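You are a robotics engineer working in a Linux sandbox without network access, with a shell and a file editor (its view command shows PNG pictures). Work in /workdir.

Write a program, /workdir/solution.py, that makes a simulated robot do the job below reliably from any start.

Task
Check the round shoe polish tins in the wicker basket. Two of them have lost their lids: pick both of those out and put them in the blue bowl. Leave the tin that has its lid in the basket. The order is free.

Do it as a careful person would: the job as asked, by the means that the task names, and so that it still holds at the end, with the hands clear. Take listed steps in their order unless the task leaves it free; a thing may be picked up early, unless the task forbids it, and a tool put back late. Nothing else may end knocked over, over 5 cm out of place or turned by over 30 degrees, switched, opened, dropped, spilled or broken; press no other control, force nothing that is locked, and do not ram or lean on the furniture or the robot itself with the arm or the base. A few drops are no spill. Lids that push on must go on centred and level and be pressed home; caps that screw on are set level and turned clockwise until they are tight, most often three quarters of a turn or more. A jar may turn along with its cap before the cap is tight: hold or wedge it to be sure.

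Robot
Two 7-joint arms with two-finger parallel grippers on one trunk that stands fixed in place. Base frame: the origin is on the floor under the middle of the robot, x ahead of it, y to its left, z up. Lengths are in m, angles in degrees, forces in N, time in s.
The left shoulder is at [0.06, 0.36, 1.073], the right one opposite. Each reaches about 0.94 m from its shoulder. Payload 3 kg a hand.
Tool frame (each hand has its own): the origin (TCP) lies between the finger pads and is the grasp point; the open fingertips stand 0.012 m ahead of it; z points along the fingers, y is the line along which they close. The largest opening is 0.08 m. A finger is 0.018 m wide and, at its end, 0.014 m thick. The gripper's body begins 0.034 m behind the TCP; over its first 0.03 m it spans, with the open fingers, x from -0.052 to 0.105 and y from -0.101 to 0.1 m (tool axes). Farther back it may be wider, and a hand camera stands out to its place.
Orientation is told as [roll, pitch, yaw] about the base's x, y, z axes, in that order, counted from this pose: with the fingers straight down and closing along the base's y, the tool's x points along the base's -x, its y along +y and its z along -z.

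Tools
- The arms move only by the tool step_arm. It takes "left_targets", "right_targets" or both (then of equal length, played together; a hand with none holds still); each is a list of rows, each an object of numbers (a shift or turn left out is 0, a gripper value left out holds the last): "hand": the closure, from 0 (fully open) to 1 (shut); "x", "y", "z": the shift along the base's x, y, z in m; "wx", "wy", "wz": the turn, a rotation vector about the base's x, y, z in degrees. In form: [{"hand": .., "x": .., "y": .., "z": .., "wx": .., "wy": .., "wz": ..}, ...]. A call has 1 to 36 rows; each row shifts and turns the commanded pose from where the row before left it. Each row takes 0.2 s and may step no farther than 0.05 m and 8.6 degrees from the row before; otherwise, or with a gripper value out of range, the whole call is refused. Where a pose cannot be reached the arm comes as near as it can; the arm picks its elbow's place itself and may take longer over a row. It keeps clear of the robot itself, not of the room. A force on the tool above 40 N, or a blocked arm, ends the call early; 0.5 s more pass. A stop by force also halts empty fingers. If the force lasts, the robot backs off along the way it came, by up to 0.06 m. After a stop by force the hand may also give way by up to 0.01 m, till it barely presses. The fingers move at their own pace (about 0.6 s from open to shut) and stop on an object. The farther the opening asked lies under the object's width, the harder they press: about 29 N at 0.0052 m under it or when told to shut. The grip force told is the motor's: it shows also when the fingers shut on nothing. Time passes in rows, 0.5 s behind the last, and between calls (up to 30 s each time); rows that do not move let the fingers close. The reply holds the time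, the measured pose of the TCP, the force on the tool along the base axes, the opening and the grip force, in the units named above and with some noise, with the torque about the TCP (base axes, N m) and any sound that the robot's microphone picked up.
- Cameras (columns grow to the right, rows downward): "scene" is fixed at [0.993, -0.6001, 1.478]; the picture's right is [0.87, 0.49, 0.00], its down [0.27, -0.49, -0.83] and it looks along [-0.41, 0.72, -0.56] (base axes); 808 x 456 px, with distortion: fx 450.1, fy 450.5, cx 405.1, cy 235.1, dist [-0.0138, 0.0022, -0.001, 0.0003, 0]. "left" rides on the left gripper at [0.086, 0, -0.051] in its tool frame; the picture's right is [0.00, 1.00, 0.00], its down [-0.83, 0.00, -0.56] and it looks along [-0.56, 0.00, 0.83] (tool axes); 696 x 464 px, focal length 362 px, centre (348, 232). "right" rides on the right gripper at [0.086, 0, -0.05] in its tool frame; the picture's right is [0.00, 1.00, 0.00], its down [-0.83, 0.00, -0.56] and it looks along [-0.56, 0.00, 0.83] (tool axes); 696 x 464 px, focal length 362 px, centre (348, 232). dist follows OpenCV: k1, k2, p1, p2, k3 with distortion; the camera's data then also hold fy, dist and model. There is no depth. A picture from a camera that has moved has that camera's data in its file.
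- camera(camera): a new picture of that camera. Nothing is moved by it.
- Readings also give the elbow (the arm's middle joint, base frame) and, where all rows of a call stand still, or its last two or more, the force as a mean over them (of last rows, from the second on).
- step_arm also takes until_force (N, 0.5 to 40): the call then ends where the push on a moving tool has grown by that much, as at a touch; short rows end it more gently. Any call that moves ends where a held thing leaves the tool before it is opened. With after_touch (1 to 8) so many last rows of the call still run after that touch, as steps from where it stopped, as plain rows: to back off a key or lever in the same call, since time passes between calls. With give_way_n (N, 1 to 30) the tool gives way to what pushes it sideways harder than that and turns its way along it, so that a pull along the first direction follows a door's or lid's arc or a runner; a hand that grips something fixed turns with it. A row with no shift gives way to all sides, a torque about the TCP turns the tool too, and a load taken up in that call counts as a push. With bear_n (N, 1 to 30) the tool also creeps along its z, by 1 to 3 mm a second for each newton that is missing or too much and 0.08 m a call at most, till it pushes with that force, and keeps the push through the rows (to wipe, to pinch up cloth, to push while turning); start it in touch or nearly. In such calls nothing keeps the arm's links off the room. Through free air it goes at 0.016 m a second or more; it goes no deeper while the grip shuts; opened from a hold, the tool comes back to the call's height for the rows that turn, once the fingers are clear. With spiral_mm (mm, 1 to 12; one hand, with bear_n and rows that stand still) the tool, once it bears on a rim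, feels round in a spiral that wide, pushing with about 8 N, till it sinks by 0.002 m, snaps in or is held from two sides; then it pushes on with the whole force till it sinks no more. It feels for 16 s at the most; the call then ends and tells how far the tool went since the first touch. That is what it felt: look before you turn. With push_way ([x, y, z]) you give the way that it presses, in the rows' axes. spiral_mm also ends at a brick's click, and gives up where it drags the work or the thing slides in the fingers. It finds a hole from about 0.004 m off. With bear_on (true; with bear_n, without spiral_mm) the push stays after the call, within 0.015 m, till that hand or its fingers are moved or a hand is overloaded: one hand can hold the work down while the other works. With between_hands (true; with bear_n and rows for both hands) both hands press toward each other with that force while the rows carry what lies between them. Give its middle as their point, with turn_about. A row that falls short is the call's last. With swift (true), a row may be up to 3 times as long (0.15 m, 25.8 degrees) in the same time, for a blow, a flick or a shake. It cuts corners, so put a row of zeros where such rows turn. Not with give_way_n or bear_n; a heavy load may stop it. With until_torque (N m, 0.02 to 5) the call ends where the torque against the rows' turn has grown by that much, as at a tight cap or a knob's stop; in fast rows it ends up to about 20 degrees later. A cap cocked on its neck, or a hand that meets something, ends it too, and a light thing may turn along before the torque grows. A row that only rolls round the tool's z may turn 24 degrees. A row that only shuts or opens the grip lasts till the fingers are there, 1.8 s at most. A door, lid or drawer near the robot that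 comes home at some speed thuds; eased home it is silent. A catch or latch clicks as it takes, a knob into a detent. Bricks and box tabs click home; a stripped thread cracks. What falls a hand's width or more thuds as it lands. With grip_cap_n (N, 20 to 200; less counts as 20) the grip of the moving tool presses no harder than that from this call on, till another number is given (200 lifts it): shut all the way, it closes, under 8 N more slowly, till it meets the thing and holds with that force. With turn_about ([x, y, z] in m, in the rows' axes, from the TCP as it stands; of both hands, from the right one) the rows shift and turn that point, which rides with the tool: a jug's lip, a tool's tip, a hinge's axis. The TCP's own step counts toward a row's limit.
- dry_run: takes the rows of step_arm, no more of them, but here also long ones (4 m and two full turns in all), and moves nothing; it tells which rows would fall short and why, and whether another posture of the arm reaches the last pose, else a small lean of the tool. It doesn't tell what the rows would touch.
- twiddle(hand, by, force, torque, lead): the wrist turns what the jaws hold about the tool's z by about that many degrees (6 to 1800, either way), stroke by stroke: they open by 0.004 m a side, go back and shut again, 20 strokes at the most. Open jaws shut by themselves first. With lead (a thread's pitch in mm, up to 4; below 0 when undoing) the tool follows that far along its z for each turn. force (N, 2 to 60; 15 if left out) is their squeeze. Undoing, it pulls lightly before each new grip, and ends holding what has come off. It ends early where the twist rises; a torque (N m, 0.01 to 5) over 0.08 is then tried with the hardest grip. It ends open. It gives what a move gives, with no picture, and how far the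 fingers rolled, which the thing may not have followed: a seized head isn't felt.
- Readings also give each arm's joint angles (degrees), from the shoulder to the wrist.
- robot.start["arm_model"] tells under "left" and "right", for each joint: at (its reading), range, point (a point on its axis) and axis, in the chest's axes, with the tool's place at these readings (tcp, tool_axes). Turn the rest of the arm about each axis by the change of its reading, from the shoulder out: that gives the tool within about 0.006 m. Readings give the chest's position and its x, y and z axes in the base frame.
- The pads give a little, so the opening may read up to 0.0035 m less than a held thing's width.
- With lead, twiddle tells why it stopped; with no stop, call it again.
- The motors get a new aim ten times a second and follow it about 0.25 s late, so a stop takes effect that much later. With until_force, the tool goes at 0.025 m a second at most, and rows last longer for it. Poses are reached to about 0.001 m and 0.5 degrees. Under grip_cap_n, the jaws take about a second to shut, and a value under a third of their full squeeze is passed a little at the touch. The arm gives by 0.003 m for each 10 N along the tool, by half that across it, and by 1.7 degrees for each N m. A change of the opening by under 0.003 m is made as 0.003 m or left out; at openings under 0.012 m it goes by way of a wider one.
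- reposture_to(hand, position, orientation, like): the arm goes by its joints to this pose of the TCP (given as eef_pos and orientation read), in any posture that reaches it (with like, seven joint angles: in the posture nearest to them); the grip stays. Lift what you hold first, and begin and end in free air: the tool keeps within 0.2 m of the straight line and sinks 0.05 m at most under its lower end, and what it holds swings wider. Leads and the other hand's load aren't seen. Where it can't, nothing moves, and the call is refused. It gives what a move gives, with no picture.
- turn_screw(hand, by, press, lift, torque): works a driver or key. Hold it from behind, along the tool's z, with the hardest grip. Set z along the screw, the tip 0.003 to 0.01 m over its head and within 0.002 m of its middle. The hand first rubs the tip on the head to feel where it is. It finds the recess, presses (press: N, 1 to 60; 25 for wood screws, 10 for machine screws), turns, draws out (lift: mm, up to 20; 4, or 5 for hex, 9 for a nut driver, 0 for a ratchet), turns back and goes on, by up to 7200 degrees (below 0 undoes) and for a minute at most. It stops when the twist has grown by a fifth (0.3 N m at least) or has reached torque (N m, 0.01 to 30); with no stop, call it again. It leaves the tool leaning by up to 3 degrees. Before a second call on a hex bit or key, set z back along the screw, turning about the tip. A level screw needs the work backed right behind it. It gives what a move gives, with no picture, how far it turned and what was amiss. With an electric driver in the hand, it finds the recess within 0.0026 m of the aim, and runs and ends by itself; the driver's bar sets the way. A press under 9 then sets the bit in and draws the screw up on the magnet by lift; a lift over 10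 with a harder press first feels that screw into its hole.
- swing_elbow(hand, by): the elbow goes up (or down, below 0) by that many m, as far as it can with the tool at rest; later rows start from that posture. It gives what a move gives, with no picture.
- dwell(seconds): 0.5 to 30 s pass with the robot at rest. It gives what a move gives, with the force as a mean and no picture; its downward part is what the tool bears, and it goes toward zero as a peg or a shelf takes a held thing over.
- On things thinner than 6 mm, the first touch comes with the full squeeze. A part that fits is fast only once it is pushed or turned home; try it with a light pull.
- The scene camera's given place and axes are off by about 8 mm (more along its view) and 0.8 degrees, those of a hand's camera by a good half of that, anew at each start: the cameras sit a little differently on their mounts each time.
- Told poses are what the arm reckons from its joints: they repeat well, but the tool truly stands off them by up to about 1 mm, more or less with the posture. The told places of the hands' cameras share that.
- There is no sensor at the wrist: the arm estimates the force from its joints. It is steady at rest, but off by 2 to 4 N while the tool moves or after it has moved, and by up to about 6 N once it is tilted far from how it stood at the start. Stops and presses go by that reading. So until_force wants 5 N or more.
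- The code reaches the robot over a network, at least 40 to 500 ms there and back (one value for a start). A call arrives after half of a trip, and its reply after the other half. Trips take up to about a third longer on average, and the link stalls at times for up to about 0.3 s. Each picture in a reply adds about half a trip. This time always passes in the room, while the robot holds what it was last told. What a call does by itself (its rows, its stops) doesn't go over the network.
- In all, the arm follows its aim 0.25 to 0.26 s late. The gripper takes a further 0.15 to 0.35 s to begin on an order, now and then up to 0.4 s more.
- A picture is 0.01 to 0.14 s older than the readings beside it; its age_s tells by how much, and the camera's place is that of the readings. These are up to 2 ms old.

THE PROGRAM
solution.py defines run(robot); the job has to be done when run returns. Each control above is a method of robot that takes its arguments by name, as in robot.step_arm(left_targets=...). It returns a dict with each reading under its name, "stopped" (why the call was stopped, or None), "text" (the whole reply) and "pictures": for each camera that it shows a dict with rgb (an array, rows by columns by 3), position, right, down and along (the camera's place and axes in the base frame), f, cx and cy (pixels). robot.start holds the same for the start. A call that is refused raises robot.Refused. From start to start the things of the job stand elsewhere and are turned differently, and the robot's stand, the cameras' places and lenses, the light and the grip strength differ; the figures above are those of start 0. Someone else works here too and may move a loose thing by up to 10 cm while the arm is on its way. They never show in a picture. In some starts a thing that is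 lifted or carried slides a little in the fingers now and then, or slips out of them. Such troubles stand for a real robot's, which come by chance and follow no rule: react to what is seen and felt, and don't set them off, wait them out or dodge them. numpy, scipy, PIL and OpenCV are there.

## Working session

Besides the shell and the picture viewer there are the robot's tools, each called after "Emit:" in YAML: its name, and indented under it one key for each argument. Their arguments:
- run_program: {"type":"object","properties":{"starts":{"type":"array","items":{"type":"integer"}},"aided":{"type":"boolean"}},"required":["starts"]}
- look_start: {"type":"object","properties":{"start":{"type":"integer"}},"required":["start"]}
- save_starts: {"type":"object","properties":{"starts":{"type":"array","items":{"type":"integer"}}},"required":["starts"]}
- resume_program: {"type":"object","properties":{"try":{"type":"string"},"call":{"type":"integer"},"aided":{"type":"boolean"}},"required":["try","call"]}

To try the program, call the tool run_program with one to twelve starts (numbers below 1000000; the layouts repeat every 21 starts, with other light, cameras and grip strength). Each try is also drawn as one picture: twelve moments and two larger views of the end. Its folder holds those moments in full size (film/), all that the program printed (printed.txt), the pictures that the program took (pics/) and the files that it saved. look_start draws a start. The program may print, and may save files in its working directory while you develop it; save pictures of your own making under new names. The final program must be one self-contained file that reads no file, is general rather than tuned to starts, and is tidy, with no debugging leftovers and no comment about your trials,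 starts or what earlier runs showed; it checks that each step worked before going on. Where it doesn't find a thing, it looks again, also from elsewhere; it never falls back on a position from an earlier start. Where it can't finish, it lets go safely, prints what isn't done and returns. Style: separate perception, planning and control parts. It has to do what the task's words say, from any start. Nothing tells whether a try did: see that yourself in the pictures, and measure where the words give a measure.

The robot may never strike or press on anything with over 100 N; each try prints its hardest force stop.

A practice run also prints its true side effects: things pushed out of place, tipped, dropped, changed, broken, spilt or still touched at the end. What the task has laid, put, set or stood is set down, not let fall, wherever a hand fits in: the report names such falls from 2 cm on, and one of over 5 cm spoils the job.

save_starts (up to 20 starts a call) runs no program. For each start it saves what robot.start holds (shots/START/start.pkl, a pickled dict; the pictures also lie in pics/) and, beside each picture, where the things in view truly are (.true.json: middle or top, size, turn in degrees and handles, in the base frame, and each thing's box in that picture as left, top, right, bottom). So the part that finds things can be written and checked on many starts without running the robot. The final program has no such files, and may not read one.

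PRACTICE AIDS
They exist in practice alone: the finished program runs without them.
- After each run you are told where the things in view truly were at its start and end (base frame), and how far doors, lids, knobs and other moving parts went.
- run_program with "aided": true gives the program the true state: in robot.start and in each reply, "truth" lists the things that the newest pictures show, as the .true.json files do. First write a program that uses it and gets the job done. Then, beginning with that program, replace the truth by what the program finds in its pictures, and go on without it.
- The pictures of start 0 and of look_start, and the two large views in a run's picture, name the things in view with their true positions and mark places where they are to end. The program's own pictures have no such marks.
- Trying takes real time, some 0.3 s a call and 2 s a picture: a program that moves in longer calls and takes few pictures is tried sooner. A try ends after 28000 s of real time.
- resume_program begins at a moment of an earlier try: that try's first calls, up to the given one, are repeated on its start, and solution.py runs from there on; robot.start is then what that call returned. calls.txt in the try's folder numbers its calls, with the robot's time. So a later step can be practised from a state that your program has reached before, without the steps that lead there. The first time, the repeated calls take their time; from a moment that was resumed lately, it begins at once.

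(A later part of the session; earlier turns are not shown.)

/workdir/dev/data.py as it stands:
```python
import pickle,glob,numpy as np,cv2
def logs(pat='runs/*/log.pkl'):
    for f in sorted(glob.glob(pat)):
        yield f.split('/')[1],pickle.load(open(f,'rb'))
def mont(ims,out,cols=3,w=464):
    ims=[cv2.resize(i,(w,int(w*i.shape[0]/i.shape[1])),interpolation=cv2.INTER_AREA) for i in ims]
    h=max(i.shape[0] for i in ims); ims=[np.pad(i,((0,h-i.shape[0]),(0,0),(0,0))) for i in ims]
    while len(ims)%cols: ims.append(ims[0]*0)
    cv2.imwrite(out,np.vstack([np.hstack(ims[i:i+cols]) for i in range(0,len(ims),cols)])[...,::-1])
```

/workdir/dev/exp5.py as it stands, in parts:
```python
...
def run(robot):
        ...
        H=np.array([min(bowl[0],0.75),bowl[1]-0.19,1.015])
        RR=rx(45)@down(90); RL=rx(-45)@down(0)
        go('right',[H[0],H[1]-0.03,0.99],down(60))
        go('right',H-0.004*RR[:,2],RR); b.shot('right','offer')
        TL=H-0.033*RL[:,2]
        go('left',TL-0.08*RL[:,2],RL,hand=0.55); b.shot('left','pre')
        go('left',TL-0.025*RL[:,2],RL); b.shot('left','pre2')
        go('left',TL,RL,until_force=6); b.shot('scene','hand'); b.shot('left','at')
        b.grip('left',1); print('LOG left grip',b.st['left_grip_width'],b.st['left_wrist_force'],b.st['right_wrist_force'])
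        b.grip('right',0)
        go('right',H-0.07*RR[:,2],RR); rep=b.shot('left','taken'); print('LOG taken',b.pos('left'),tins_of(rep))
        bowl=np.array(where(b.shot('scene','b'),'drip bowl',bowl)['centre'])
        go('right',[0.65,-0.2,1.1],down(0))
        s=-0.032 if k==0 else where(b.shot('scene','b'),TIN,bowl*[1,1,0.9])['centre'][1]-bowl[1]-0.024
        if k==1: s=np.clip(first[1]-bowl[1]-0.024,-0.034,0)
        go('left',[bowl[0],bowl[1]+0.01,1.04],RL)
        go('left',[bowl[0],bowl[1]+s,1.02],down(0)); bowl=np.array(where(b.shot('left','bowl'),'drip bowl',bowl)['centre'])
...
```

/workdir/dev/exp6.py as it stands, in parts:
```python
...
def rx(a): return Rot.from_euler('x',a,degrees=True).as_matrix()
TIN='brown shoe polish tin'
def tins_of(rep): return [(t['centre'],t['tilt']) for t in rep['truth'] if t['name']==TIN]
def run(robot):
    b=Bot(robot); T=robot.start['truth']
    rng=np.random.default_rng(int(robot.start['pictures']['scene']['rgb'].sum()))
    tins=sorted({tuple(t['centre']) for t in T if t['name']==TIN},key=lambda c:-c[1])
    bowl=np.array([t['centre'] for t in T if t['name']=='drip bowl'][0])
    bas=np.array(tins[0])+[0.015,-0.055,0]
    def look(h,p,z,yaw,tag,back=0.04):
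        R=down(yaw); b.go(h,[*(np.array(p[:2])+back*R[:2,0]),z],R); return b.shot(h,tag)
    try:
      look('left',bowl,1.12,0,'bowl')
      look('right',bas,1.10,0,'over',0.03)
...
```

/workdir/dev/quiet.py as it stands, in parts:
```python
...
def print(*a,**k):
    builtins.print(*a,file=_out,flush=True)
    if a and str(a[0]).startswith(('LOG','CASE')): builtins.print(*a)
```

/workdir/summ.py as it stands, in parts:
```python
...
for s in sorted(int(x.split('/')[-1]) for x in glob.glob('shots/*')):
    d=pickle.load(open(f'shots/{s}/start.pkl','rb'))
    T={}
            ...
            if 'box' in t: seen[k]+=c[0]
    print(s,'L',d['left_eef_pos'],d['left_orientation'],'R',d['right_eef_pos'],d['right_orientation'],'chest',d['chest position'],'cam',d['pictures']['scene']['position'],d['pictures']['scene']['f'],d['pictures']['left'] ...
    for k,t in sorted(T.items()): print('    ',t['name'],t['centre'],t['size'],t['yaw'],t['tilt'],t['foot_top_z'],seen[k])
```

View /tmp/m.png

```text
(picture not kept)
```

```bash
cd /workdir; python3 - <<'E'
import sys; sys.path.insert(0,'dev')
from data import *
ims=[]
for s in range(20):
    d=pickle.load(open(f'shots/{s}/start.pkl','rb'))
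    for h in ['left','right']:
        im=d['pictures'][h]['rgb'][300:464,90:240]
        im=(255*(im/255.)**0.7).astype(np.uint8).copy()
        cv2.putText(im,f'{s}{h[0]}',(2,12),0,0.45,(255,0,0),1)
        ims.append(im)
mont(ims,'/tmp/m.png',10,160)
E
```

```text
(no output)
```

View /tmp/m.png

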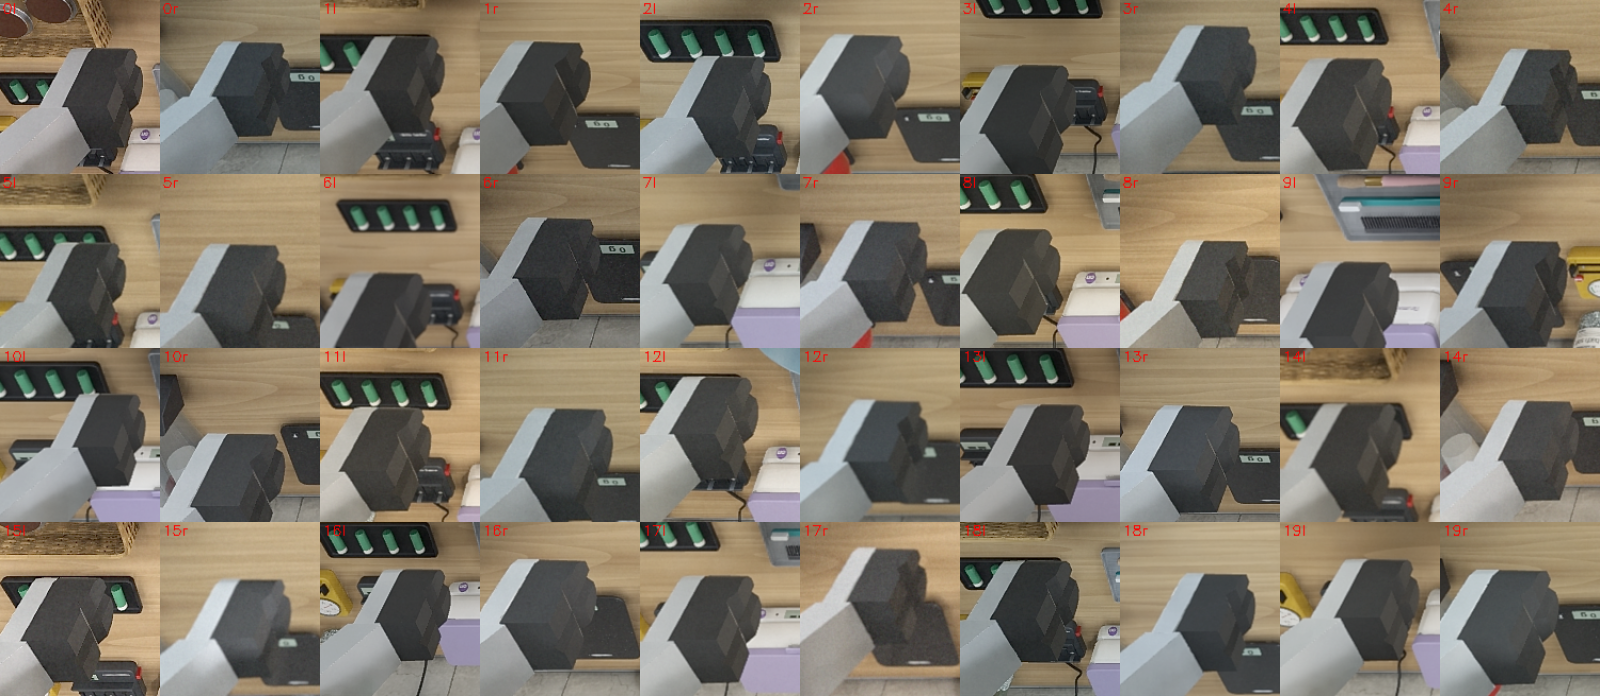

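```bash
cd /workdir; cat > dev/fing.py <<'E'
import sys; sys.path.insert(0,'dev')
from data import *
from scipy.spatial.transform import Rotation as Rot
from scipy.ndimage import map_coordinates
from scipy.optimize import least_squares
MP=np.array([0.0864,0,-0.051]); AL=np.array([-0.5627,0,0.8267]); MA=np.column_stack([[0,1,0],np.cross(AL,[0,1,0]),AL])
F=361.6
def proj(P,x):
    Q=((P-MP)@MA-x[:3])@Rot.from_rotvec(x[3:]).as_matrix()
    return Q[...,:2]/Q[...,2:]*F+[348,232]
def back(uv,xv):
    r=MA@np.array([(uv[0]-348)/F,(uv[1]-232)/F,1]); return MP+r*(xv-MP[0])/r[0]
def segs(m):
    xa,y1,y1b,zt,zb,y2,xb,zb2=m
    S=np.array([[[xa,y1,zt-0.001],[xa,y1b,zb+0.001]],[[xa-0.001,y2,zb],[xb+0.001,y2,zb2]],[[xa,0.0415,zt],[xa,y1-0.001,zt]]])
    return np.concatenate([S,S*[1,-1,1]])
def pts(m,n=14):
    S=segs(m); t=np.linspace(0,1,n)[None,:,None]
    return S[:,:1]*(1-t)+S[:,1:]*t
def normals(m,x):
    uv=proj(segs(m),x); d=uv[:,1]-uv[:,0]; n=np.stack([-d[:,1],d[:,0]],1); n/=np.linalg.norm(n,axis=1)[:,None]
    pad=proj(np.array([[0.009,s*0.043,0.0] for s in (1,1,1,-1,-1,-1)]),x)
    return n*np.sign(((uv.mean(1)-pad)*n).sum(1))[:,None]
def coarse(g,m):
    gs=cv2.GaussianBlur(g,(0,0),2.0); gx=cv2.Sobel(gs,cv2.CV_32F,1,0)/8; gy=cv2.Sobel(gs,cv2.CV_32F,0,1)/8
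    P=(pts(m,8)-MP)@MA; N=normals(m,np.zeros(6)); a=np.arange(-0.013,0.0131,0.001); b=np.arange(-0.02,0.0201,0.001)
    T=np.stack(np.meshgrid(a,a,b,indexing='ij'),-1).reshape(-1,3); sc=0
    for p,n in zip(P,N):
        Q=p[None]-T[:,None]; uv=(Q[...,:2]/Q[...,2:]*F+[348,232]).astype(np.float32)
        G=np.clip(gx*n[0]+gy*n[1],-0.1,0.12).astype(np.float32)
        sc=sc+cv2.remap(G,uv[...,0],uv[...,1],cv2.INTER_LINEAR).mean(1)
    return np.r_[T[sc.argmax()],0,0,0],sc.max()
def measure(g,m,x,R=4):
    gs=cv2.GaussianBlur(g,(0,0),0.8); uv=proj(pts(m),x); N=normals(m,x); o=np.arange(-R,R+.01,.25)
    q=uv[:,:,None]+o[None,None,:,None]*N[:,None,None]
    v=map_coordinates(gs,[q[...,1],q[...,0]],order=1,mode='nearest'); d=np.gradient(v,axis=-1)
    d=cv2.GaussianBlur(d.reshape(-1,len(o)),(9,1),2).reshape(d.shape)
    k=d.argmax(-1); w=(uv[...,1]<459)&(k>0)&(k<len(o)-1)&(d.max(-1)>0.004)
    return uv+o[k][...,None]*N[:,None],N,w
def res(m,x,M): return (((proj(pts(m),x)-M[0])*M[1][:,None]).sum(-1)*M[2]).ravel()
def prior(x): return np.r_[x[:3]/0.004,x[3:]/0.005]*1.5
if __name__=='__main__':
    print([np.round(back(*a),4) for a in [((164,345),.009),((136,399),.009),((141,400),.009),((162,440),-.009),((202,347),.009)]])
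    m=np.array([0.009,0.0475,0.0475,0.011,-0.007,0.0465,-0.009,-0.007])
    G=[];X=[]
    for s in range(20):
        d=pickle.load(open(f'shots/{s}/start.pkl','rb'))
        for h in ['left','right']:
            g=d['pictures'][h]['rgb'].astype(np.float32).mean(2)/255; G.append((g,d['pictures'][h]['rgb'])); 
            x,sc=coarse(np.log(g+0.05),m); X.append(x)
    X=np.array(X)
    for it in range(4):
        Ms=[measure(g[0],m,x) for g,x in zip(G,X)]
        def f(p):
            mm=p[:8]; xs=p[8:].reshape(-1,6)
            return np.concatenate([np.r_[res(mm,x,M),prior(x)] for x,M in zip(xs,Ms)]+[[(mm[0]+mm[6])/1e-5]])
        r=least_squares(f,np.r_[m,X.ravel()],loss='soft_l1',f_scale=0.7,x_scale=1e-3,max_nfev=8)
        m=r.x[:8]; X=r.x[8:].reshape(-1,6); print(np.round(m,5),r.cost)
    print('mean',np.round(X.mean(0)*1e3,2),'sd',np.round(X.std(0)*1e3,2))
    print([round(float(np.median(abs(res(m,x,M))[M[2].ravel()])),2) for x,M in zip(X,Ms)])
    ims=[]
    for (g,rgb),x in zip(G,X):
        im=rgb.copy()
        for p in proj(pts(m),x).reshape(-1,2): cv2.circle(im,tuple(np.round(p).astype(int)),0,(255,0,0),-1)
        ims.append(np.hstack([im[300:464,100:230],im[300:464,466:596]]))
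    mont(ims[:24],'/tmp/m.png',6,260)
E
time python3 dev/fing.py
```

```text
[array([ 0.009 , -0.048 ,  0.0104]), array([ 0.009 , -0.048 , -0.0045]), array([ 0.009 , -0.0468, -0.0048]), array([-0.009 , -0.0473, -0.0048]), array([ 0.009 , -0.0379,  0.0097])]
[ 0.00899  0.04762  0.04767  0.01083 -0.00694  0.04638 -0.00899 -0.00694] 582.8920448880566
[ 0.01069  0.04682  0.04685  0.00939 -0.00932  0.04418 -0.01069 -0.0093 ] 410.9463530725408
[ 0.04212  0.02768  0.02774 -0.0159  -0.027    0.02607 -0.04212 -0.0269 ] 367.779247776993
[ 0.04217  0.02766  0.02773 -0.01597 -0.02699  0.02608 -0.04217 -0.02685] 360.2565848301277
mean [-0.24 -0.02  0.52  0.03  0.35 -0.03] sd [2.08 2.04 3.17 1.18 1.46 4.38]
[0.41, 0.2, 0.28, 0.31, 0.32, 0.11, 0.13, 0.28, 0.23, 0.13, 0.27, 0.16, 0.17, 0.23, 0.25, 0.35, 0.27, 0.21, 0.08, 0.2, 0.12, 0.16, 0.3, 0.14, 0.35, 0.18, 0.31, 0.21, 0.56, 0.1, 0.36, 0.29, 0.49, 0.22, 0.2, 1.03, 0.33, 0.25, 1.0, 0.24]
real	0m15.450s
user	0m18.638s
sys	0m0.672s
```

View /tmp/m.png

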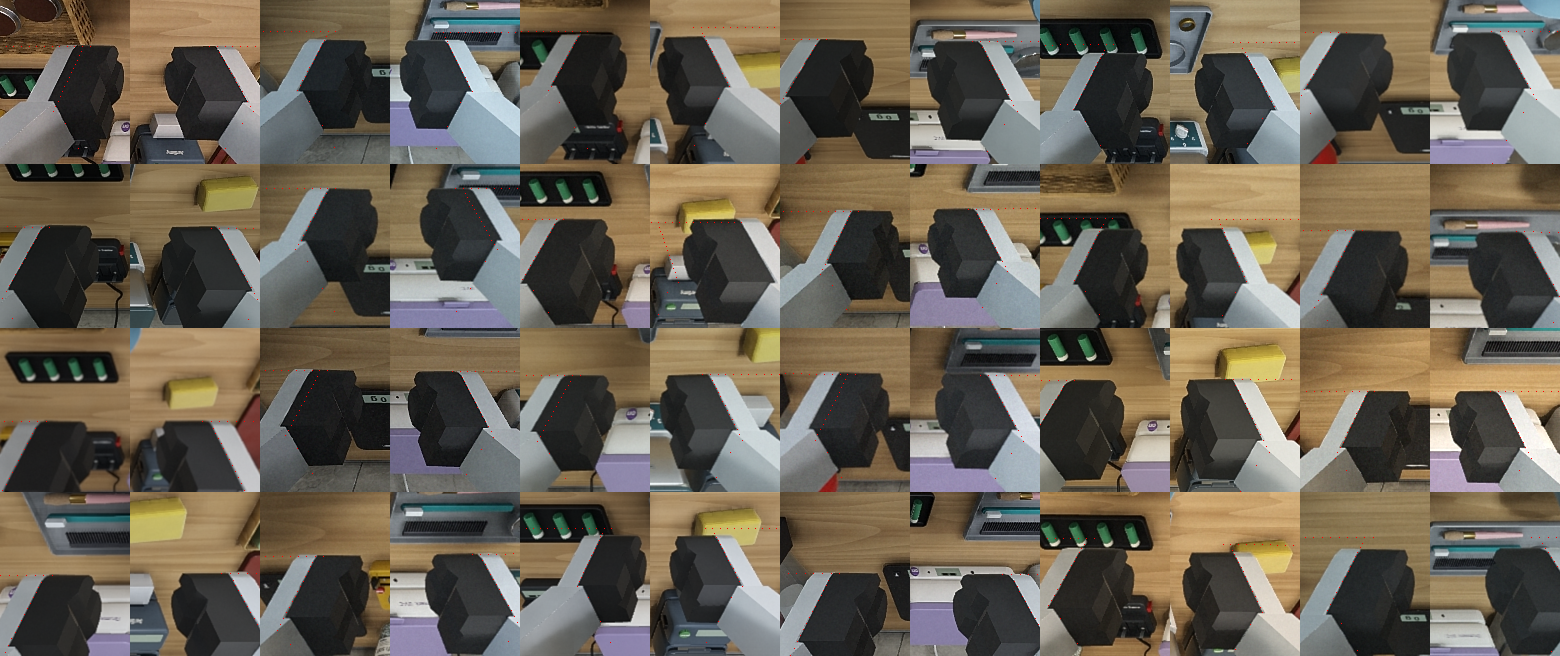

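```bash
cd /workdir; sed -i 's/m=np.array(\[0.009,0.0475,0.0475,0.011,-0.007,0.0465,-0.009,-0.007\])/m=np.array([0.009,0.048,0.048,0.0104,-0.0046,0.0469,-0.009,-0.0047])/; s/\[\[(mm\[0\]+mm\[6\])\/1e-5\]\]/[[(mm[0]-0.009)\/1e-6,(mm[6]+0.009)\/1e-6,(mm[7]-mm[4])\/1e-6]]/; s/r=least_squares(f,np.r_\[m,X.ravel()\],loss=.soft_l1.,f_scale=0.7/r=least_squares(f,np.r_[m,X.ravel()],loss="huber",f_scale=1.0/' dev/fing.py; python3 dev/fing.py
```

```text
[array([ 0.009 , -0.048 ,  0.0104]), array([ 0.009 , -0.048 , -0.0045]), array([ 0.009 , -0.0468, -0.0048]), array([-0.009 , -0.0473, -0.0048]), array([ 0.009 , -0.0379,  0.0097])]
[ 0.009    0.04804  0.04809  0.01044 -0.00462  0.04687 -0.009   -0.00465] 2250.9550005412125
[ 0.009    0.04804  0.0481   0.01044 -0.00466  0.04687 -0.009   -0.00461] 2188.4599460025515
[ 0.009    0.04804  0.04811  0.01044 -0.00462  0.04687 -0.009   -0.00465] 2103.3718142323187
[ 0.009    0.04804  0.04811  0.01044 -0.00463  0.04687 -0.009   -0.00463] 2066.28156420914
mean [-0.13  0.25  4.5  -0.    0.   -0.  ] sd [2.23 3.26 4.92 0.   0.01 0.  ]
[1.23, 1.24, 0.99, 1.0, 0.51, 0.97, 0.5, 0.5, 0.74, 0.99, 0.99, 1.25, 1.87, 1.0, 0.75, 1.24, 0.41, 0.49, 1.24, 0.75, 0.72, 0.75, 1.25, 0.26, 0.72, 0.5, 1.21, 0.5, 0.61, 0.99, 1.12, 1.25, 1.49, 0.74, 1.24, 1.04, 1.25, 0.67, 0.5, 0.92]
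```

View /tmp/m.png

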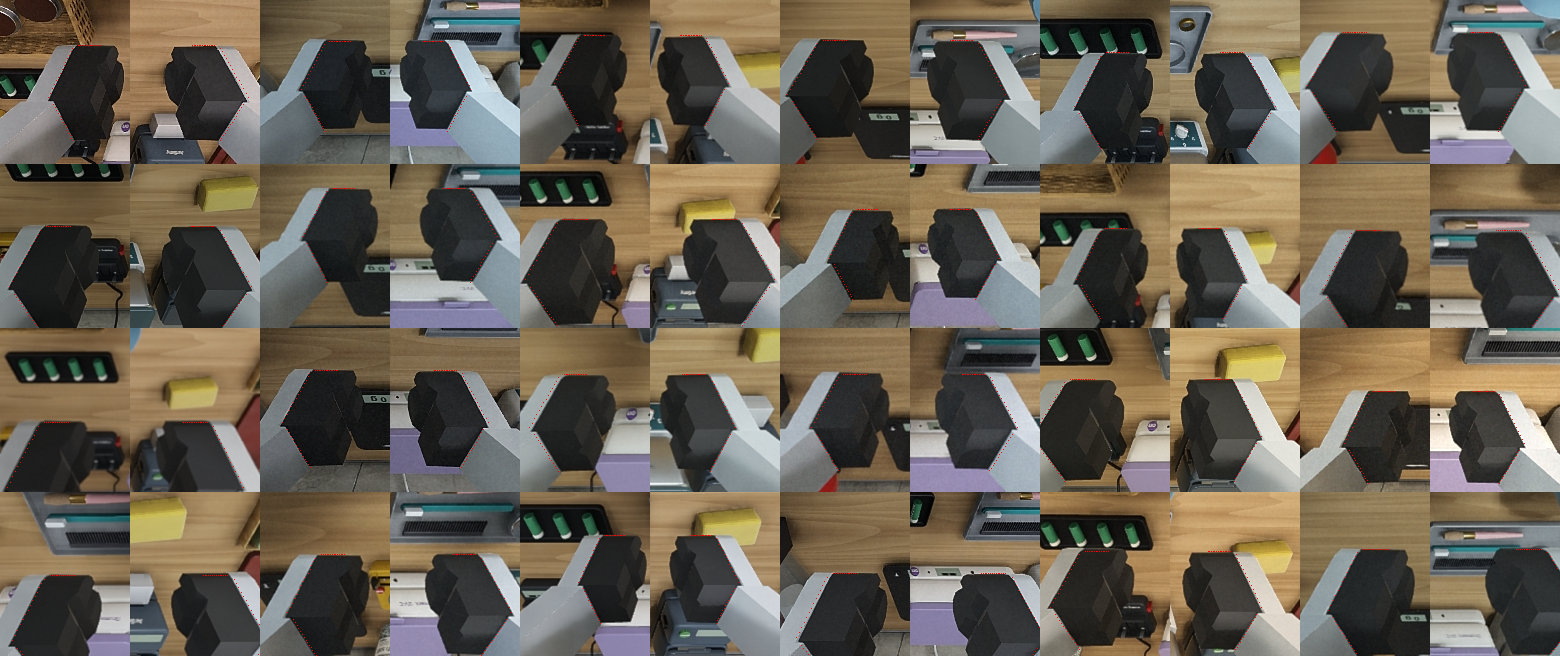

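```bash
cd /workdir; python3 - <<'E'
import sys; sys.path.insert(0,'dev')
from fing import *
G=[];X=[]
full=lambda p:np.array([p[4],p[0],p[0],p[1],p[2],p[3],p[5],p[2]])
p=np.array([0.048,0.0104,-0.0046,0.0469,0.009,-0.009])
for s in range(20):
    d=pickle.load(open(f'shots/{s}/start.pkl','rb'))
    for h in ['left','right']:
        g=d['pictures'][h]['rgb'].astype(np.float32).mean(2)/255; G.append(g)
        x,sc=coarse(np.log(g+0.05),full(p)); X.append(x)
X0=np.array(X); p0=p.copy()
for xa in [0.009,0.011,0.013]:
  X=X0.copy(); p=p0.copy()
  for it in range(5):
    Ms=[measure(g,full(p),x) for g,x in zip(G,X)]
    W=[1/np.sqrt(1+(res(full(p),x,M)/(2 if it<2 else 0.7))**2) for x,M in zip(X,Ms)]
    def f(q):
        mm=full(np.r_[q[:4],xa,q[4]]); xs=q[5:].reshape(-1,6)
        return np.concatenate([np.r_[res(mm,x,M)*w,prior(x)] for x,M,w in zip(xs,Ms,W)])
    r=least_squares(f,np.r_[p[:4],p[5],X.ravel()],method='lm',max_nfev=1500)
    p=np.r_[r.x[:4],xa,r.x[4]]; X=r.x[5:].reshape(-1,6)
  print(np.round(p,5),r.cost)
  print('mean',np.round(X.mean(0)*1e3,2),'sd',np.round(X.std(0)*1e3,2))
  print([round(float(np.median(abs(res(full(p),x,M))[M[2].ravel()])),2) for x,M in zip(X,Ms)])
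E
```

```text
[ 4.95200000e-02  8.56000000e-03 -7.89000000e-03  4.71700000e-02
  9.00000000e-03 -7.80897174e+06] 195.53163152434144
mean [-0.1   0.44  0.3   0.23  0.01 -0.2 ] sd [2.24 3.34 4.97 0.57 1.02 3.28]
[0.12, 0.11, 0.24, 0.24, 0.2, 0.04, 0.24, 0.22, 0.02, 0.24, 0.24, 0.23, 0.22, 0.02, 0.22, 0.04, 0.02, 0.02, 0.04, 0.24, 0.24, 0.0, 0.18, 0.23, 0.17, 0.01, 0.02, 0.02, 0.24, 0.01, 0.15, 0.23, 0.17, 0.02, 0.02, 0.04, 0.24, 0.24, 0.25, 0.12]
[ 4.82400000e-02  7.04000000e-03 -9.00000000e-03  4.59500000e-02
  1.10000000e-02  7.26964662e+06] 185.60908007797764
mean [-0.1   0.43  0.29  0.24 -0.   -0.24] sd [2.18 3.25 4.84 0.54 0.98 3.24]
[0.05, 0.01, 0.24, 0.24, 0.18, 0.08, 0.01, 0.05, 0.03, 0.02, 0.21, 0.21, 0.2, 0.01, 0.13, 0.02, 0.01, 0.02, 0.06, 0.03, 0.25, 0.03, 0.01, 0.22, 0.15, 0.02, 0.04, 0.02, 0.22, 0.02, 0.18, 0.25, 0.06, 0.02, 0.03, 0.01, 0.25, 0.23, 0.23, 0.02]
[ 4.69600000e-02  5.51000000e-03 -1.00800000e-02  4.47800000e-02
  1.30000000e-02  1.73899561e+07] 173.96705061548067
mean [-0.1   0.42  0.28  0.25 -0.02 -0.29] sd [2.13 3.17 4.71 0.51 0.98 3.21]
[0.02, 0.22, 0.04, 0.21, 0.01, 0.09, 0.08, 0.16, 0.02, 0.01, 0.16, 0.13, 0.2, 0.02, 0.01, 0.0, 0.03, 0.05, 0.06, 0.05, 0.25, 0.01, 0.09, 0.24, 0.12, 0.21, 0.02, 0.02, 0.24, 0.06, 0.13, 0.27, 0.03, 0.01, 0.02, 0.02, 0.24, 0.02, 0.02, 0.08]
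```

```bash
cd /workdir; mkdir -p src; cat > src/a_head.py <<'E'
"""Put the two lidless shoe polish tins from the wicker basket into the blue bowl.

The hand does not fit into the bowl, so a tin held across its diameter could only be dropped in.
The right hand therefore lifts each tin by its diameter and offers it to the left hand, which
takes it by its faces, stands it on its edge in the bowl and tips it over onto its base.
"""
from dataclasses import dataclass, replace

import cv2
import numpy as np
from scipy.ndimage import map_coordinates
from scipy.spatial.transform import Rotation

UP = np.array([0.0, 0.0, 1.0])

# The things of the job (m).
OPEN_TINS = 2
TIN_RADIUS, TIN_HEIGHT = 0.036, 0.020
FACE_RADIUS = {"polish": 0.031, "base": 0.0355, "lid": 0.036}
BOWL_RADIUS, BOWL_HEIGHT, BOWL_FLOOR = 0.085, 0.111, 0.004
BASKET_INSIDE = np.array([0.074, 0.114])
BASKET_WALL, BASKET_CORNER, BASKET_HEIGHT, BASKET_FLOOR = 0.008, 0.012, 0.045, 0.005

# The hand, in its tool frame (m).
CAMERA_PLACE = np.array([0.0864, 0.0, -0.051])
CAMERA_AXES = np.array([[0.0, -0.8267, -0.5627], [1.0, 0.0, 0.0], [0.0, -0.5627, 0.8267]])
PAD_EDGES = np.array([[[0.009, 0.0495, 0.0076], [0.009, 0.0495, -0.0069]],
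                      [[0.008, 0.0472, -0.0079], [-0.008, 0.0472, -0.0079]],
                      [[0.009, 0.0425, 0.0086], [0.009, 0.0485, 0.0086]]])
PAD_MIDDLE = np.array([0.009, 0.044, -0.002])


def unit(vector):
    return vector / np.linalg.norm(vector, axis=-1, keepdims=True)


def turn(vector):
    """Rotation matrix of a rotation vector in radians."""
    return Rotation.from_rotvec(vector).as_matrix()


def gap(a, b):
    """Horizontal distance between points."""
    return np.linalg.norm(np.asarray(a)[..., :2] - np.asarray(b)[..., :2], axis=-1)


@dataclass(eq=False)
class Tin:
    face: str            # which face is seen: "polish", "base" or "lid"
    centre: np.ndarray
    normal: np.ndarray   # out of that face
    score: float = 0.0
    other_normal: np.ndarray = None   # one picture leaves two choices for a leaning tin

    @property
    def tilt(self):
        return np.arccos(np.clip(self.normal[2], -1, 1))

    @property
    def half_height(self):
        return TIN_RADIUS * np.sin(self.tilt) + TIN_HEIGHT / 2 * abs(self.normal[2])


@dataclass(eq=False)
class Basket:
    rim: np.ndarray      # middle of the rim
    yaw: float

    def beyond_wall(self, points):
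        """Horizontal distance from the inner side of the wall, negative within the basket."""
        local = np.abs(((points - self.rim) @ turn(self.yaw * UP))[..., :2]) - BASKET_INSIDE + BASKET_CORNER
        return np.linalg.norm(np.maximum(local, 0), axis=-1) + np.minimum(local.max(-1), 0) - BASKET_CORNER


E
cat > src/b_perc.py <<'E'
# ------------------------------------------------------------------------------------------------
# Perception
# ------------------------------------------------------------------------------------------------

class View:
    """A hand camera's picture, with the camera's true seat on the hand taken into account."""

    def __init__(self, picture, seat=np.zeros(6)):
        told = np.column_stack([picture["right"], picture["down"], picture["along"]])
        self.tool_axes = told @ CAMERA_AXES.T
        self.tcp = picture["position"] - self.tool_axes @ CAMERA_PLACE
        self.origin = picture["position"] + told @ seat[:3]
        self.axes = told @ turn(seat[3:])
        self.focal, self.middle = picture["f"], np.array([picture["cx"], picture["cy"]])
        rgb = cv2.GaussianBlur(picture["rgb"].astype(np.float32) / 255, (0, 0), 0.9)
        self.light = rgb.mean(2)
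        red, green, blue = np.log(cv2.GaussianBlur(rgb, (0, 0), 0.9) + 0.04).transpose(2, 0, 1)
        self.warm, self.red, self.magenta = red - blue, red - green, red + blue - 2 * green

    def project(self, points):
        local = (points - self.origin) @ self.axes
        return local[..., :2] / np.maximum(local[..., 2:], 1e-3) * self.focal + self.middle

    def rays(self, pixels):
        plane = (pixels - self.middle) / self.focal
        return unit(np.concatenate([plane, np.ones_like(plane[..., :1])], -1) @ self.axes.T)

    def shows(self, pixels, margin=3):
        return np.all((pixels >= margin) & (pixels < np.array(self.light.shape[::-1]) - margin), -1)

    def outline(self, points):
        """Pixels and outward normals of a closed convex curve."""
        pixels = self.project(points)
        normals = unit((np.roll(pixels, -1, 0) - np.roll(pixels, 1, 0))[:, ::-1] * [1, -1] + 1e-9)
        return pixels, normals * np.sign(np.sum(normals * (pixels - pixels.mean(0))))


def sample(channel, pixels):
    return map_coordinates(channel, [pixels[..., 1], pixels[..., 0]], order=1, mode="nearest")


def circle(centre, normal, radius, count=72):
    first = unit(np.cross(normal, [0.6, 0.8, 0.0]) + 1e-9)
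    angles = np.linspace(0, 2 * np.pi, count, endpoint=False)[:, None]
    return centre + radius * (np.cos(angles) * first + np.sin(angles) * np.cross(normal, first))


def fit_outline(view, channel, outline, guess, spread, reaches, rise):
    """Move a model's outline onto the nearest places where the channel rises outward.

    Returns the model's parameters and the share of the outline that lies on such an edge.
    """
    guess, spread = np.array(guess, float), np.array(spread, float)
    values = guess.copy()
    for reach in reaches:
        pixels, normals = outline(values)
        steps = np.arange(-reach - 1, reach + 1.01, 0.25)
        profiles = sample(channel, pixels[:, None] + steps[:, None] * normals[:, None])
        slopes = (profiles[:, 8:] - profiles[:, :-8]) / 2
        best = slopes.argmax(1)
        found = view.shows(pixels) & (slopes.max(1) > rise) & (best > 0) & (best < slopes.shape[1] - 1)
        offsets = steps[4:-4][best]
        jacobian = np.column_stack([np.sum((outline(values + 0.01 * change)[0] - pixels) * normals, 1) * 100
                                    for change in np.diag(spread)])
        step = np.zeros(len(values))
        for scale in (reach, reach / 3, 0.8, 0.5):
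            weights = found / (1 + ((offsets - jacobian @ step) / scale) ** 2)
            step = np.linalg.solve(jacobian.T @ (weights[:, None] * jacobian) + np.eye(len(values)),
                                   jacobian.T @ (weights * offsets) - (values - guess) / spread)
        values += step * spread
    return values, float(np.mean(found & (np.abs(offsets - jacobian @ step) < 0.9)))


def find_camera_seat(picture):
    """Shift and turn of a hand camera on its mount, from the pads of the open fingers."""
    view = View(picture)
    edges = (np.concatenate([PAD_EDGES, PAD_EDGES * [1, -1, 1]]) - CAMERA_PLACE) @ CAMERA_AXES
    pads = (np.repeat([PAD_MIDDLE, PAD_MIDDLE * [1, -1, 1]], 3, 0) - CAMERA_PLACE) @ CAMERA_AXES
    points = np.linspace(edges[:, 0], edges[:, 1], 12, axis=1).reshape(-1, 3)

    def pixels_of(local):
        return local[..., :2] / local[..., 2:] * view.focal + view.middle

    ends = pixels_of(edges)
    normals = unit((ends[:, 1] - ends[:, 0])[:, ::-1] * [1, -1])
    normals *= np.sign(np.sum((ends.mean(1) - pixels_of(pads)) * normals, 1))[:, None]
    normals = np.repeat(normals, 12, 0)
    shifts = np.mgrid[-13:14, -13:14, -20:21].reshape(3, -1).T / 1000
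    shade = cv2.GaussianBlur(np.log(view.light + 0.05), (0, 0), 1.8)
    down, right = np.gradient(shade)
    votes = sum(sample(np.clip(right * normal[0] + down * normal[1], -0.1, 0.12), pixels_of(point - shifts))
                for point, normal in zip(points[::2], normals[::2]))
    return fit_outline(view, view.light, lambda seat: (pixels_of((points - seat[:3]) @ turn(seat[3:])), normals),
                       [*shifts[votes.argmax()], 0, 0, 0], [0.005] * 3 + [0.001, 0.001, 0.004], (5, 3, 2), 0.012)


def round_patches(channel, levels):
    """Contours of the nearly elliptic patches in which the channel exceeds one of the levels."""
    seen = []
    for level in levels:
        mask = cv2.morphologyEx((channel > level).astype(np.uint8), cv2.MORPH_OPEN, np.ones((5, 5), np.uint8))
        for contour in cv2.findContours(mask, cv2.RETR_LIST, cv2.CHAIN_APPROX_NONE)[0]:
            area = cv2.contourArea(contour)
            if area < 500:
                continue
            (u, v), (width, height), _ = cv2.fitEllipse(contour)
            shape = np.array([u, v, width, height])
            full = area > 0.88 * cv2.contourArea(cv2.convexHull(contour))
            if (full and abs(area / (np.pi * width * height / 4) - 1) < 0.08 and width > 0.2 * height
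                    and all(np.abs(shape - other).max() > 0.06 * height for other in seen)):
                seen.append(shape)
                yield contour[:, 0].astype(float)


def circle_poses(view, contour, radius):
    """Both poses (centre, normal) of a circle of that radius that has this contour in the picture."""
    x, y = ((contour - view.middle) / view.focal).T
    a, b, c, d, e, f = np.linalg.svd(np.column_stack([x * x, x * y, y * y, x, y, x ** 0]), False)[2][-1]
    cone = np.array([[a, b / 2, d / 2], [b / 2, c, e / 2], [d / 2, e / 2, f]])
    (low, mid, high), vectors = np.linalg.eigh(-np.sign(np.linalg.det(cone)) * cone)
    if mid <= 0:
        return
    along, across = vectors[:, 0] * np.sign(vectors[2, 0]), vectors[:, 2]
    g, h = np.sqrt((high - mid) / (high - low)), np.sqrt((mid - low) / (high - low))
    for side in (1, -1):
        centre = radius / np.sqrt(-high * low) * (side * g * low * across + h * high * along)
        yield view.origin + view.axes @ centre, view.axes @ -(side * g * across + h * along)


def fit_circle(view, channel, centre, normal, radius, rise, level):
    """Refine a circle's pose on the picture's edges; a level one keeps its normal."""
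    tangents = circle(np.zeros(3), normal, 1.0, 4)[:2]

    def normal_of(values):
        return normal if level else unit(normal + values[3:] @ tangents)

    size = radius * view.focal / np.linalg.norm(centre - view.origin)
    values, support = fit_outline(view, channel, lambda v: view.outline(circle(v[:3], normal_of(v), radius)),
                                  [*centre] + [0, 0] * (not level), [0.01] * 3 + [0.2] * 2 * (not level),
                                  (int(3 + size / 10), 4, 3, 2), rise)
    return values[:3], normal_of(values), support


def face_kind(view, centre, normal, radius):
    """What a disc looks like: dark red polish, a plain metal base, a printed lid or none of them."""
    inner = view.project(np.concatenate([circle(centre, normal, share * radius, 36) for share in (0.2, 0.5, 0.8)]))
    inner = inner[view.shows(inner)]
    if len(inner) < 60:
        return None
    dark, light, bright = np.percentile(sample(view.light, inner), [15, 50, 85])
    warm, red, magenta = (np.median(sample(channel, inner)) for channel in (view.warm, view.red, view.magenta))
    ring = view.project(circle(centre, normal, 1.06 * radius))
    if red > 0.12 and magenta > 0.03 and np.median(sample(view.light, ring)) > 1.15 * light:
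        return "polish"
    if abs(warm) < 0.3 and abs(magenta) < 0.2:
        return "lid" if bright > 2.2 * dark else "base" if light > 0.2 else None
    return None


def read_tin(view, contour, face):
    """The tin whose face has about this contour, if the picture bears that out."""
    radius = FACE_RADIUS[face]
    channel, rise = (view.light - 0.2 * view.red, 0.012) if face == "polish" else (view.warm, 0.03)
    poses = list(circle_poses(view, contour, radius))
    if not poses or face_kind(view, *poses[0], radius) != face:
        return None
    centre, normal, support = fit_circle(view, channel, max(poses, key=lambda p: p[1][2])[0], UP, radius, rise, True)
    other = None
    if face != "lid" and support < 0.9:
        leaning = fit_circle(view, channel, *poses[0], radius, rise, False)
        if leaning[2] > support + 0.15:
            pixels = view.project(circle(*leaning[:2], radius))
            poses = sorted(circle_poses(view, pixels, radius), key=lambda p: -p[1][2])
            (centre, normal), support, other = poses[0], leaning[2], poses[1][1]
    if support < 0.5 or face_kind(view, centre, normal, radius) != face:
        return None
    return Tin(face, centre - normal * TIN_HEIGHT / 2, normal, support, other)


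def find_tins(view):
    """All tins in the picture, best supported first."""
    searches = [(view.magenta, np.arange(-0.1, 0.45, 0.1), ["polish"]),
                (-np.log(view.light + 0.02), np.arange(0.7, 2.5, 0.2), ["polish"]),
                (-view.warm, np.arange(-0.6, 0.15, 0.1), ["base", "lid"])]
    found = [read_tin(view, contour, face) for channel, levels, faces in searches
             for contour in round_patches(channel, levels) for face in faces]
    tins = []
    for tin in sorted(filter(None, found), key=lambda tin: -tin.score):
        ray = unit(tin.centre - view.origin)
        if all(np.linalg.norm(np.cross(kept.centre - view.origin, ray)) > 0.02 for kept in tins):
            tins.append(tin)
    return tins


E
cat > dev/t_tins.py <<'E'
import sys,time; sys.path.insert(0,'dev')
from data import *
exec(open('src/a_head.py').read()+open('src/b_perc.py').read())
def draw(v,rgb,tins,txt=''):
    im=rgb.copy()
    for t in tins:
        for p in v.project(circle(t.centre+t.normal*0.01,t.normal,FACE_RADIUS[t.face],40)): cv2.circle(im,tuple(np.round(p).astype(int)),2,{'polish':(0,255,0),'base':(255,0,0),'lid':(0,128,255)}[t.face],-1)
    cv2.putText(im,txt,(5,22),0,0.7,(255,255,0),2); return im
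def items(pat):
  for n,L in logs(pat):
    seats={}
    for e in L:
        h=e['cam']
        if h!='scene' and h not in seats and e['st'][h+'_grip_width']>0.079: seats[h]=find_camera_seat(e['pic'])
    for i,e in enumerate(L):
        if e['cam'] in seats: yield n,i,e,View(e['pic'],seats[e['cam']][0]),seats[e['cam']]
if __name__=='__main__':
  rows=[];miss=[];false=[];t0=time.time();cnt=0
  for n,i,e,v,seat in items(sys.argv[1]):
    tins=find_tins(v); cnt+=1
    T=[t for t in e['truth'] if t['name'].endswith('polish tin')]; used=set()
    for t in T:
        c=np.array(t['centre']); kind='lid' if t['name'].startswith('black') else 'polish' if t['tilt']<90 else 'base'
        m=[x for x in tins if np.linalg.norm(x.centre-c)<0.022]
        px=v.project(circle(c+[0,0,.01],UP,0.036)); vis=v.shows(px).all() and not ((px[:,1]>335)&(abs(px[:,0]-348)>135)).any()
        if m:
            x=m[0]; used.add(id(x)); rows.append((n,i,e['tag'],kind,x.face,t['tilt'],np.degrees(x.tilt),None if x.other_normal is None else np.degrees(np.arccos(x.other_normal[2])),x.score,(x.centre-c),v.tool_axes,np.linalg.norm(c-v.origin),e['cam']))
        elif vis and e['tag']!='held': miss.append((kind,draw(v,e['pic']['rgb'],tins,f"{n} {i} miss {kind} {t['tilt']}")))
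    for x in tins:
        if id(x) not in used and 0.84<x.centre[2]<0.94: false.append(draw(v,e['pic']['rgb'],[x],f"{n} {i} false {np.round(x.centre,2)} {x.score:.2f}"))
  print('pics',cnt,'s/pic',(time.time()-t0)/cnt,'hits',len(rows),'miss',{k:sum(m[0]==k for m in miss) for k in FACE_RADIUS},'false',len(false))
  for k in FACE_RADIUS:
    for lo,hi in [(0,0.14),(0.14,0.22),(0.22,0.3),(0.3,1)]:
        R=[r for r in rows if r[3]==k and r[5] in(0,180) and lo<r[11]<hi and r[7] is None]
        if R: E=np.array([r[9]@r[10] for r in R])*1e3; print(k,lo,len(R),'tool err med',np.round(np.median(E,0),2),'sd',np.round(E.std(0),2),'max',np.round(abs(E).max(0),1),'score',np.round(np.percentile([r[8] for r in R],[5,50]),2))
  print('wrong face',[(r[0],r[1],r[3],r[4]) for r in rows if r[3]!=r[4]])
  print('flat as tilted',[(r[0],r[1],r[3],round(r[6])) for r in rows if r[5] in(0,180) and r[7] is not None])
  print('tilted',[(r[5],round(r[6]),r[7] and round(r[7]),round(1e3*np.linalg.norm(r[9]))) for r in rows if 3<r[5]<177][:60])
  pickle.dump((rows,miss,false),open('/tmp/res.pkl','wb'))
E
python3 dev/t_tins.py 'runs/009*/log.pkl'
```

```text
pics 130 s/pic 0.12354353024409367 hits 225 miss {'polish': 6, 'base': 8, 'lid': 2} false 4
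polish 0 14 tool err med [-0.18 -0.12 -0.99] sd [0.6  0.66 0.54] max [1.3 1.7 2. ] score [0.64 0.75]
polish 0.14 35 tool err med [-0.51 -0.23  0.03] sd [1.02 0.69 0.7 ] max [3.5 1.4 1.7] score [0.65 0.97]
polish 0.22 44 tool err med [-1.2  -0.21  2.6 ] sd [1.4  1.21 1.19] max [6.4 2.9 5.2] score [0.75 0.99]
polish 0.3 44 tool err med [-2.71 -2.21  5.65] sd [2.34 2.79 1.7 ] max [ 8.   8.2 10. ] score [0.77 0.96]
base 0.22 4 tool err med [ 2.68  0.37 -5.19] sd [1.18 1.05 1.19] max [4.7 1.5 6.3] score [0.91 0.95]
base 0.3 4 tool err med [ 4.37 -0.34 -7.44] sd [2.68 3.71 4.36] max [ 9.4  6.7 16. ] score [0.95 0.99]
lid 0.22 24 tool err med [ 2.36  0.81 -5.97] sd [1.43 1.09 1.21] max [5.3 3.5 8.3] score [0.59 0.74]
lid 0.3 22 tool err med [ 3.26  1.55 -6.95] sd [2.66 2.04 2.89] max [ 6.4  4.6 10. ] score [0.5  0.69]
wrong face [('009_start7', 12, 'polish', 'base')]
flat as tilted [('009_start1', 2, 'polish', 5), ('009_start10', 2, 'polish', 3), ('009_start12', 4, 'polish', 0), ('009_start3', 2, 'polish', 6), ('009_start6', 2, 'polish', 4), ('009_start8', 12, 'base', 3)]
tilted [(42, 42, 64, 6), (42, 42, 94, 4), (42, 24, 43, 6), (42, 43, 54, 1), (36, 36, 65, 4), (36, 36, 81, 3), (36, 25, 36, 5), (36, 36, 87, 6), (44, 43, 70, 3), (44, 22, 43, 5), (44, 44, 59, 1), (44, 44, 93, 4), (45, 44, 69, 4), (45, 45, 95, 2), (45, 22, 45, 6), (45, 45, 62, 0), (45, 46, 69, 1), (39, 38, 75, 4), (39, 18, 37, 4), (39, 38, 94, 7), (63, 63, 75, 4), (63, 27, 62, 11), (63, 36, 110, 3), (63, 52, 63, 15)]
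```

```bash
cd /workdir; python3 - <<'E'
import sys; sys.path.insert(0,'dev')
from data import *
rows,miss,false=pickle.load(open('/tmp/res.pkl','rb'))
mont([m[1] for m in miss]+false,'/tmp/m.png',4,400)
E
```

```text
(no output)
```

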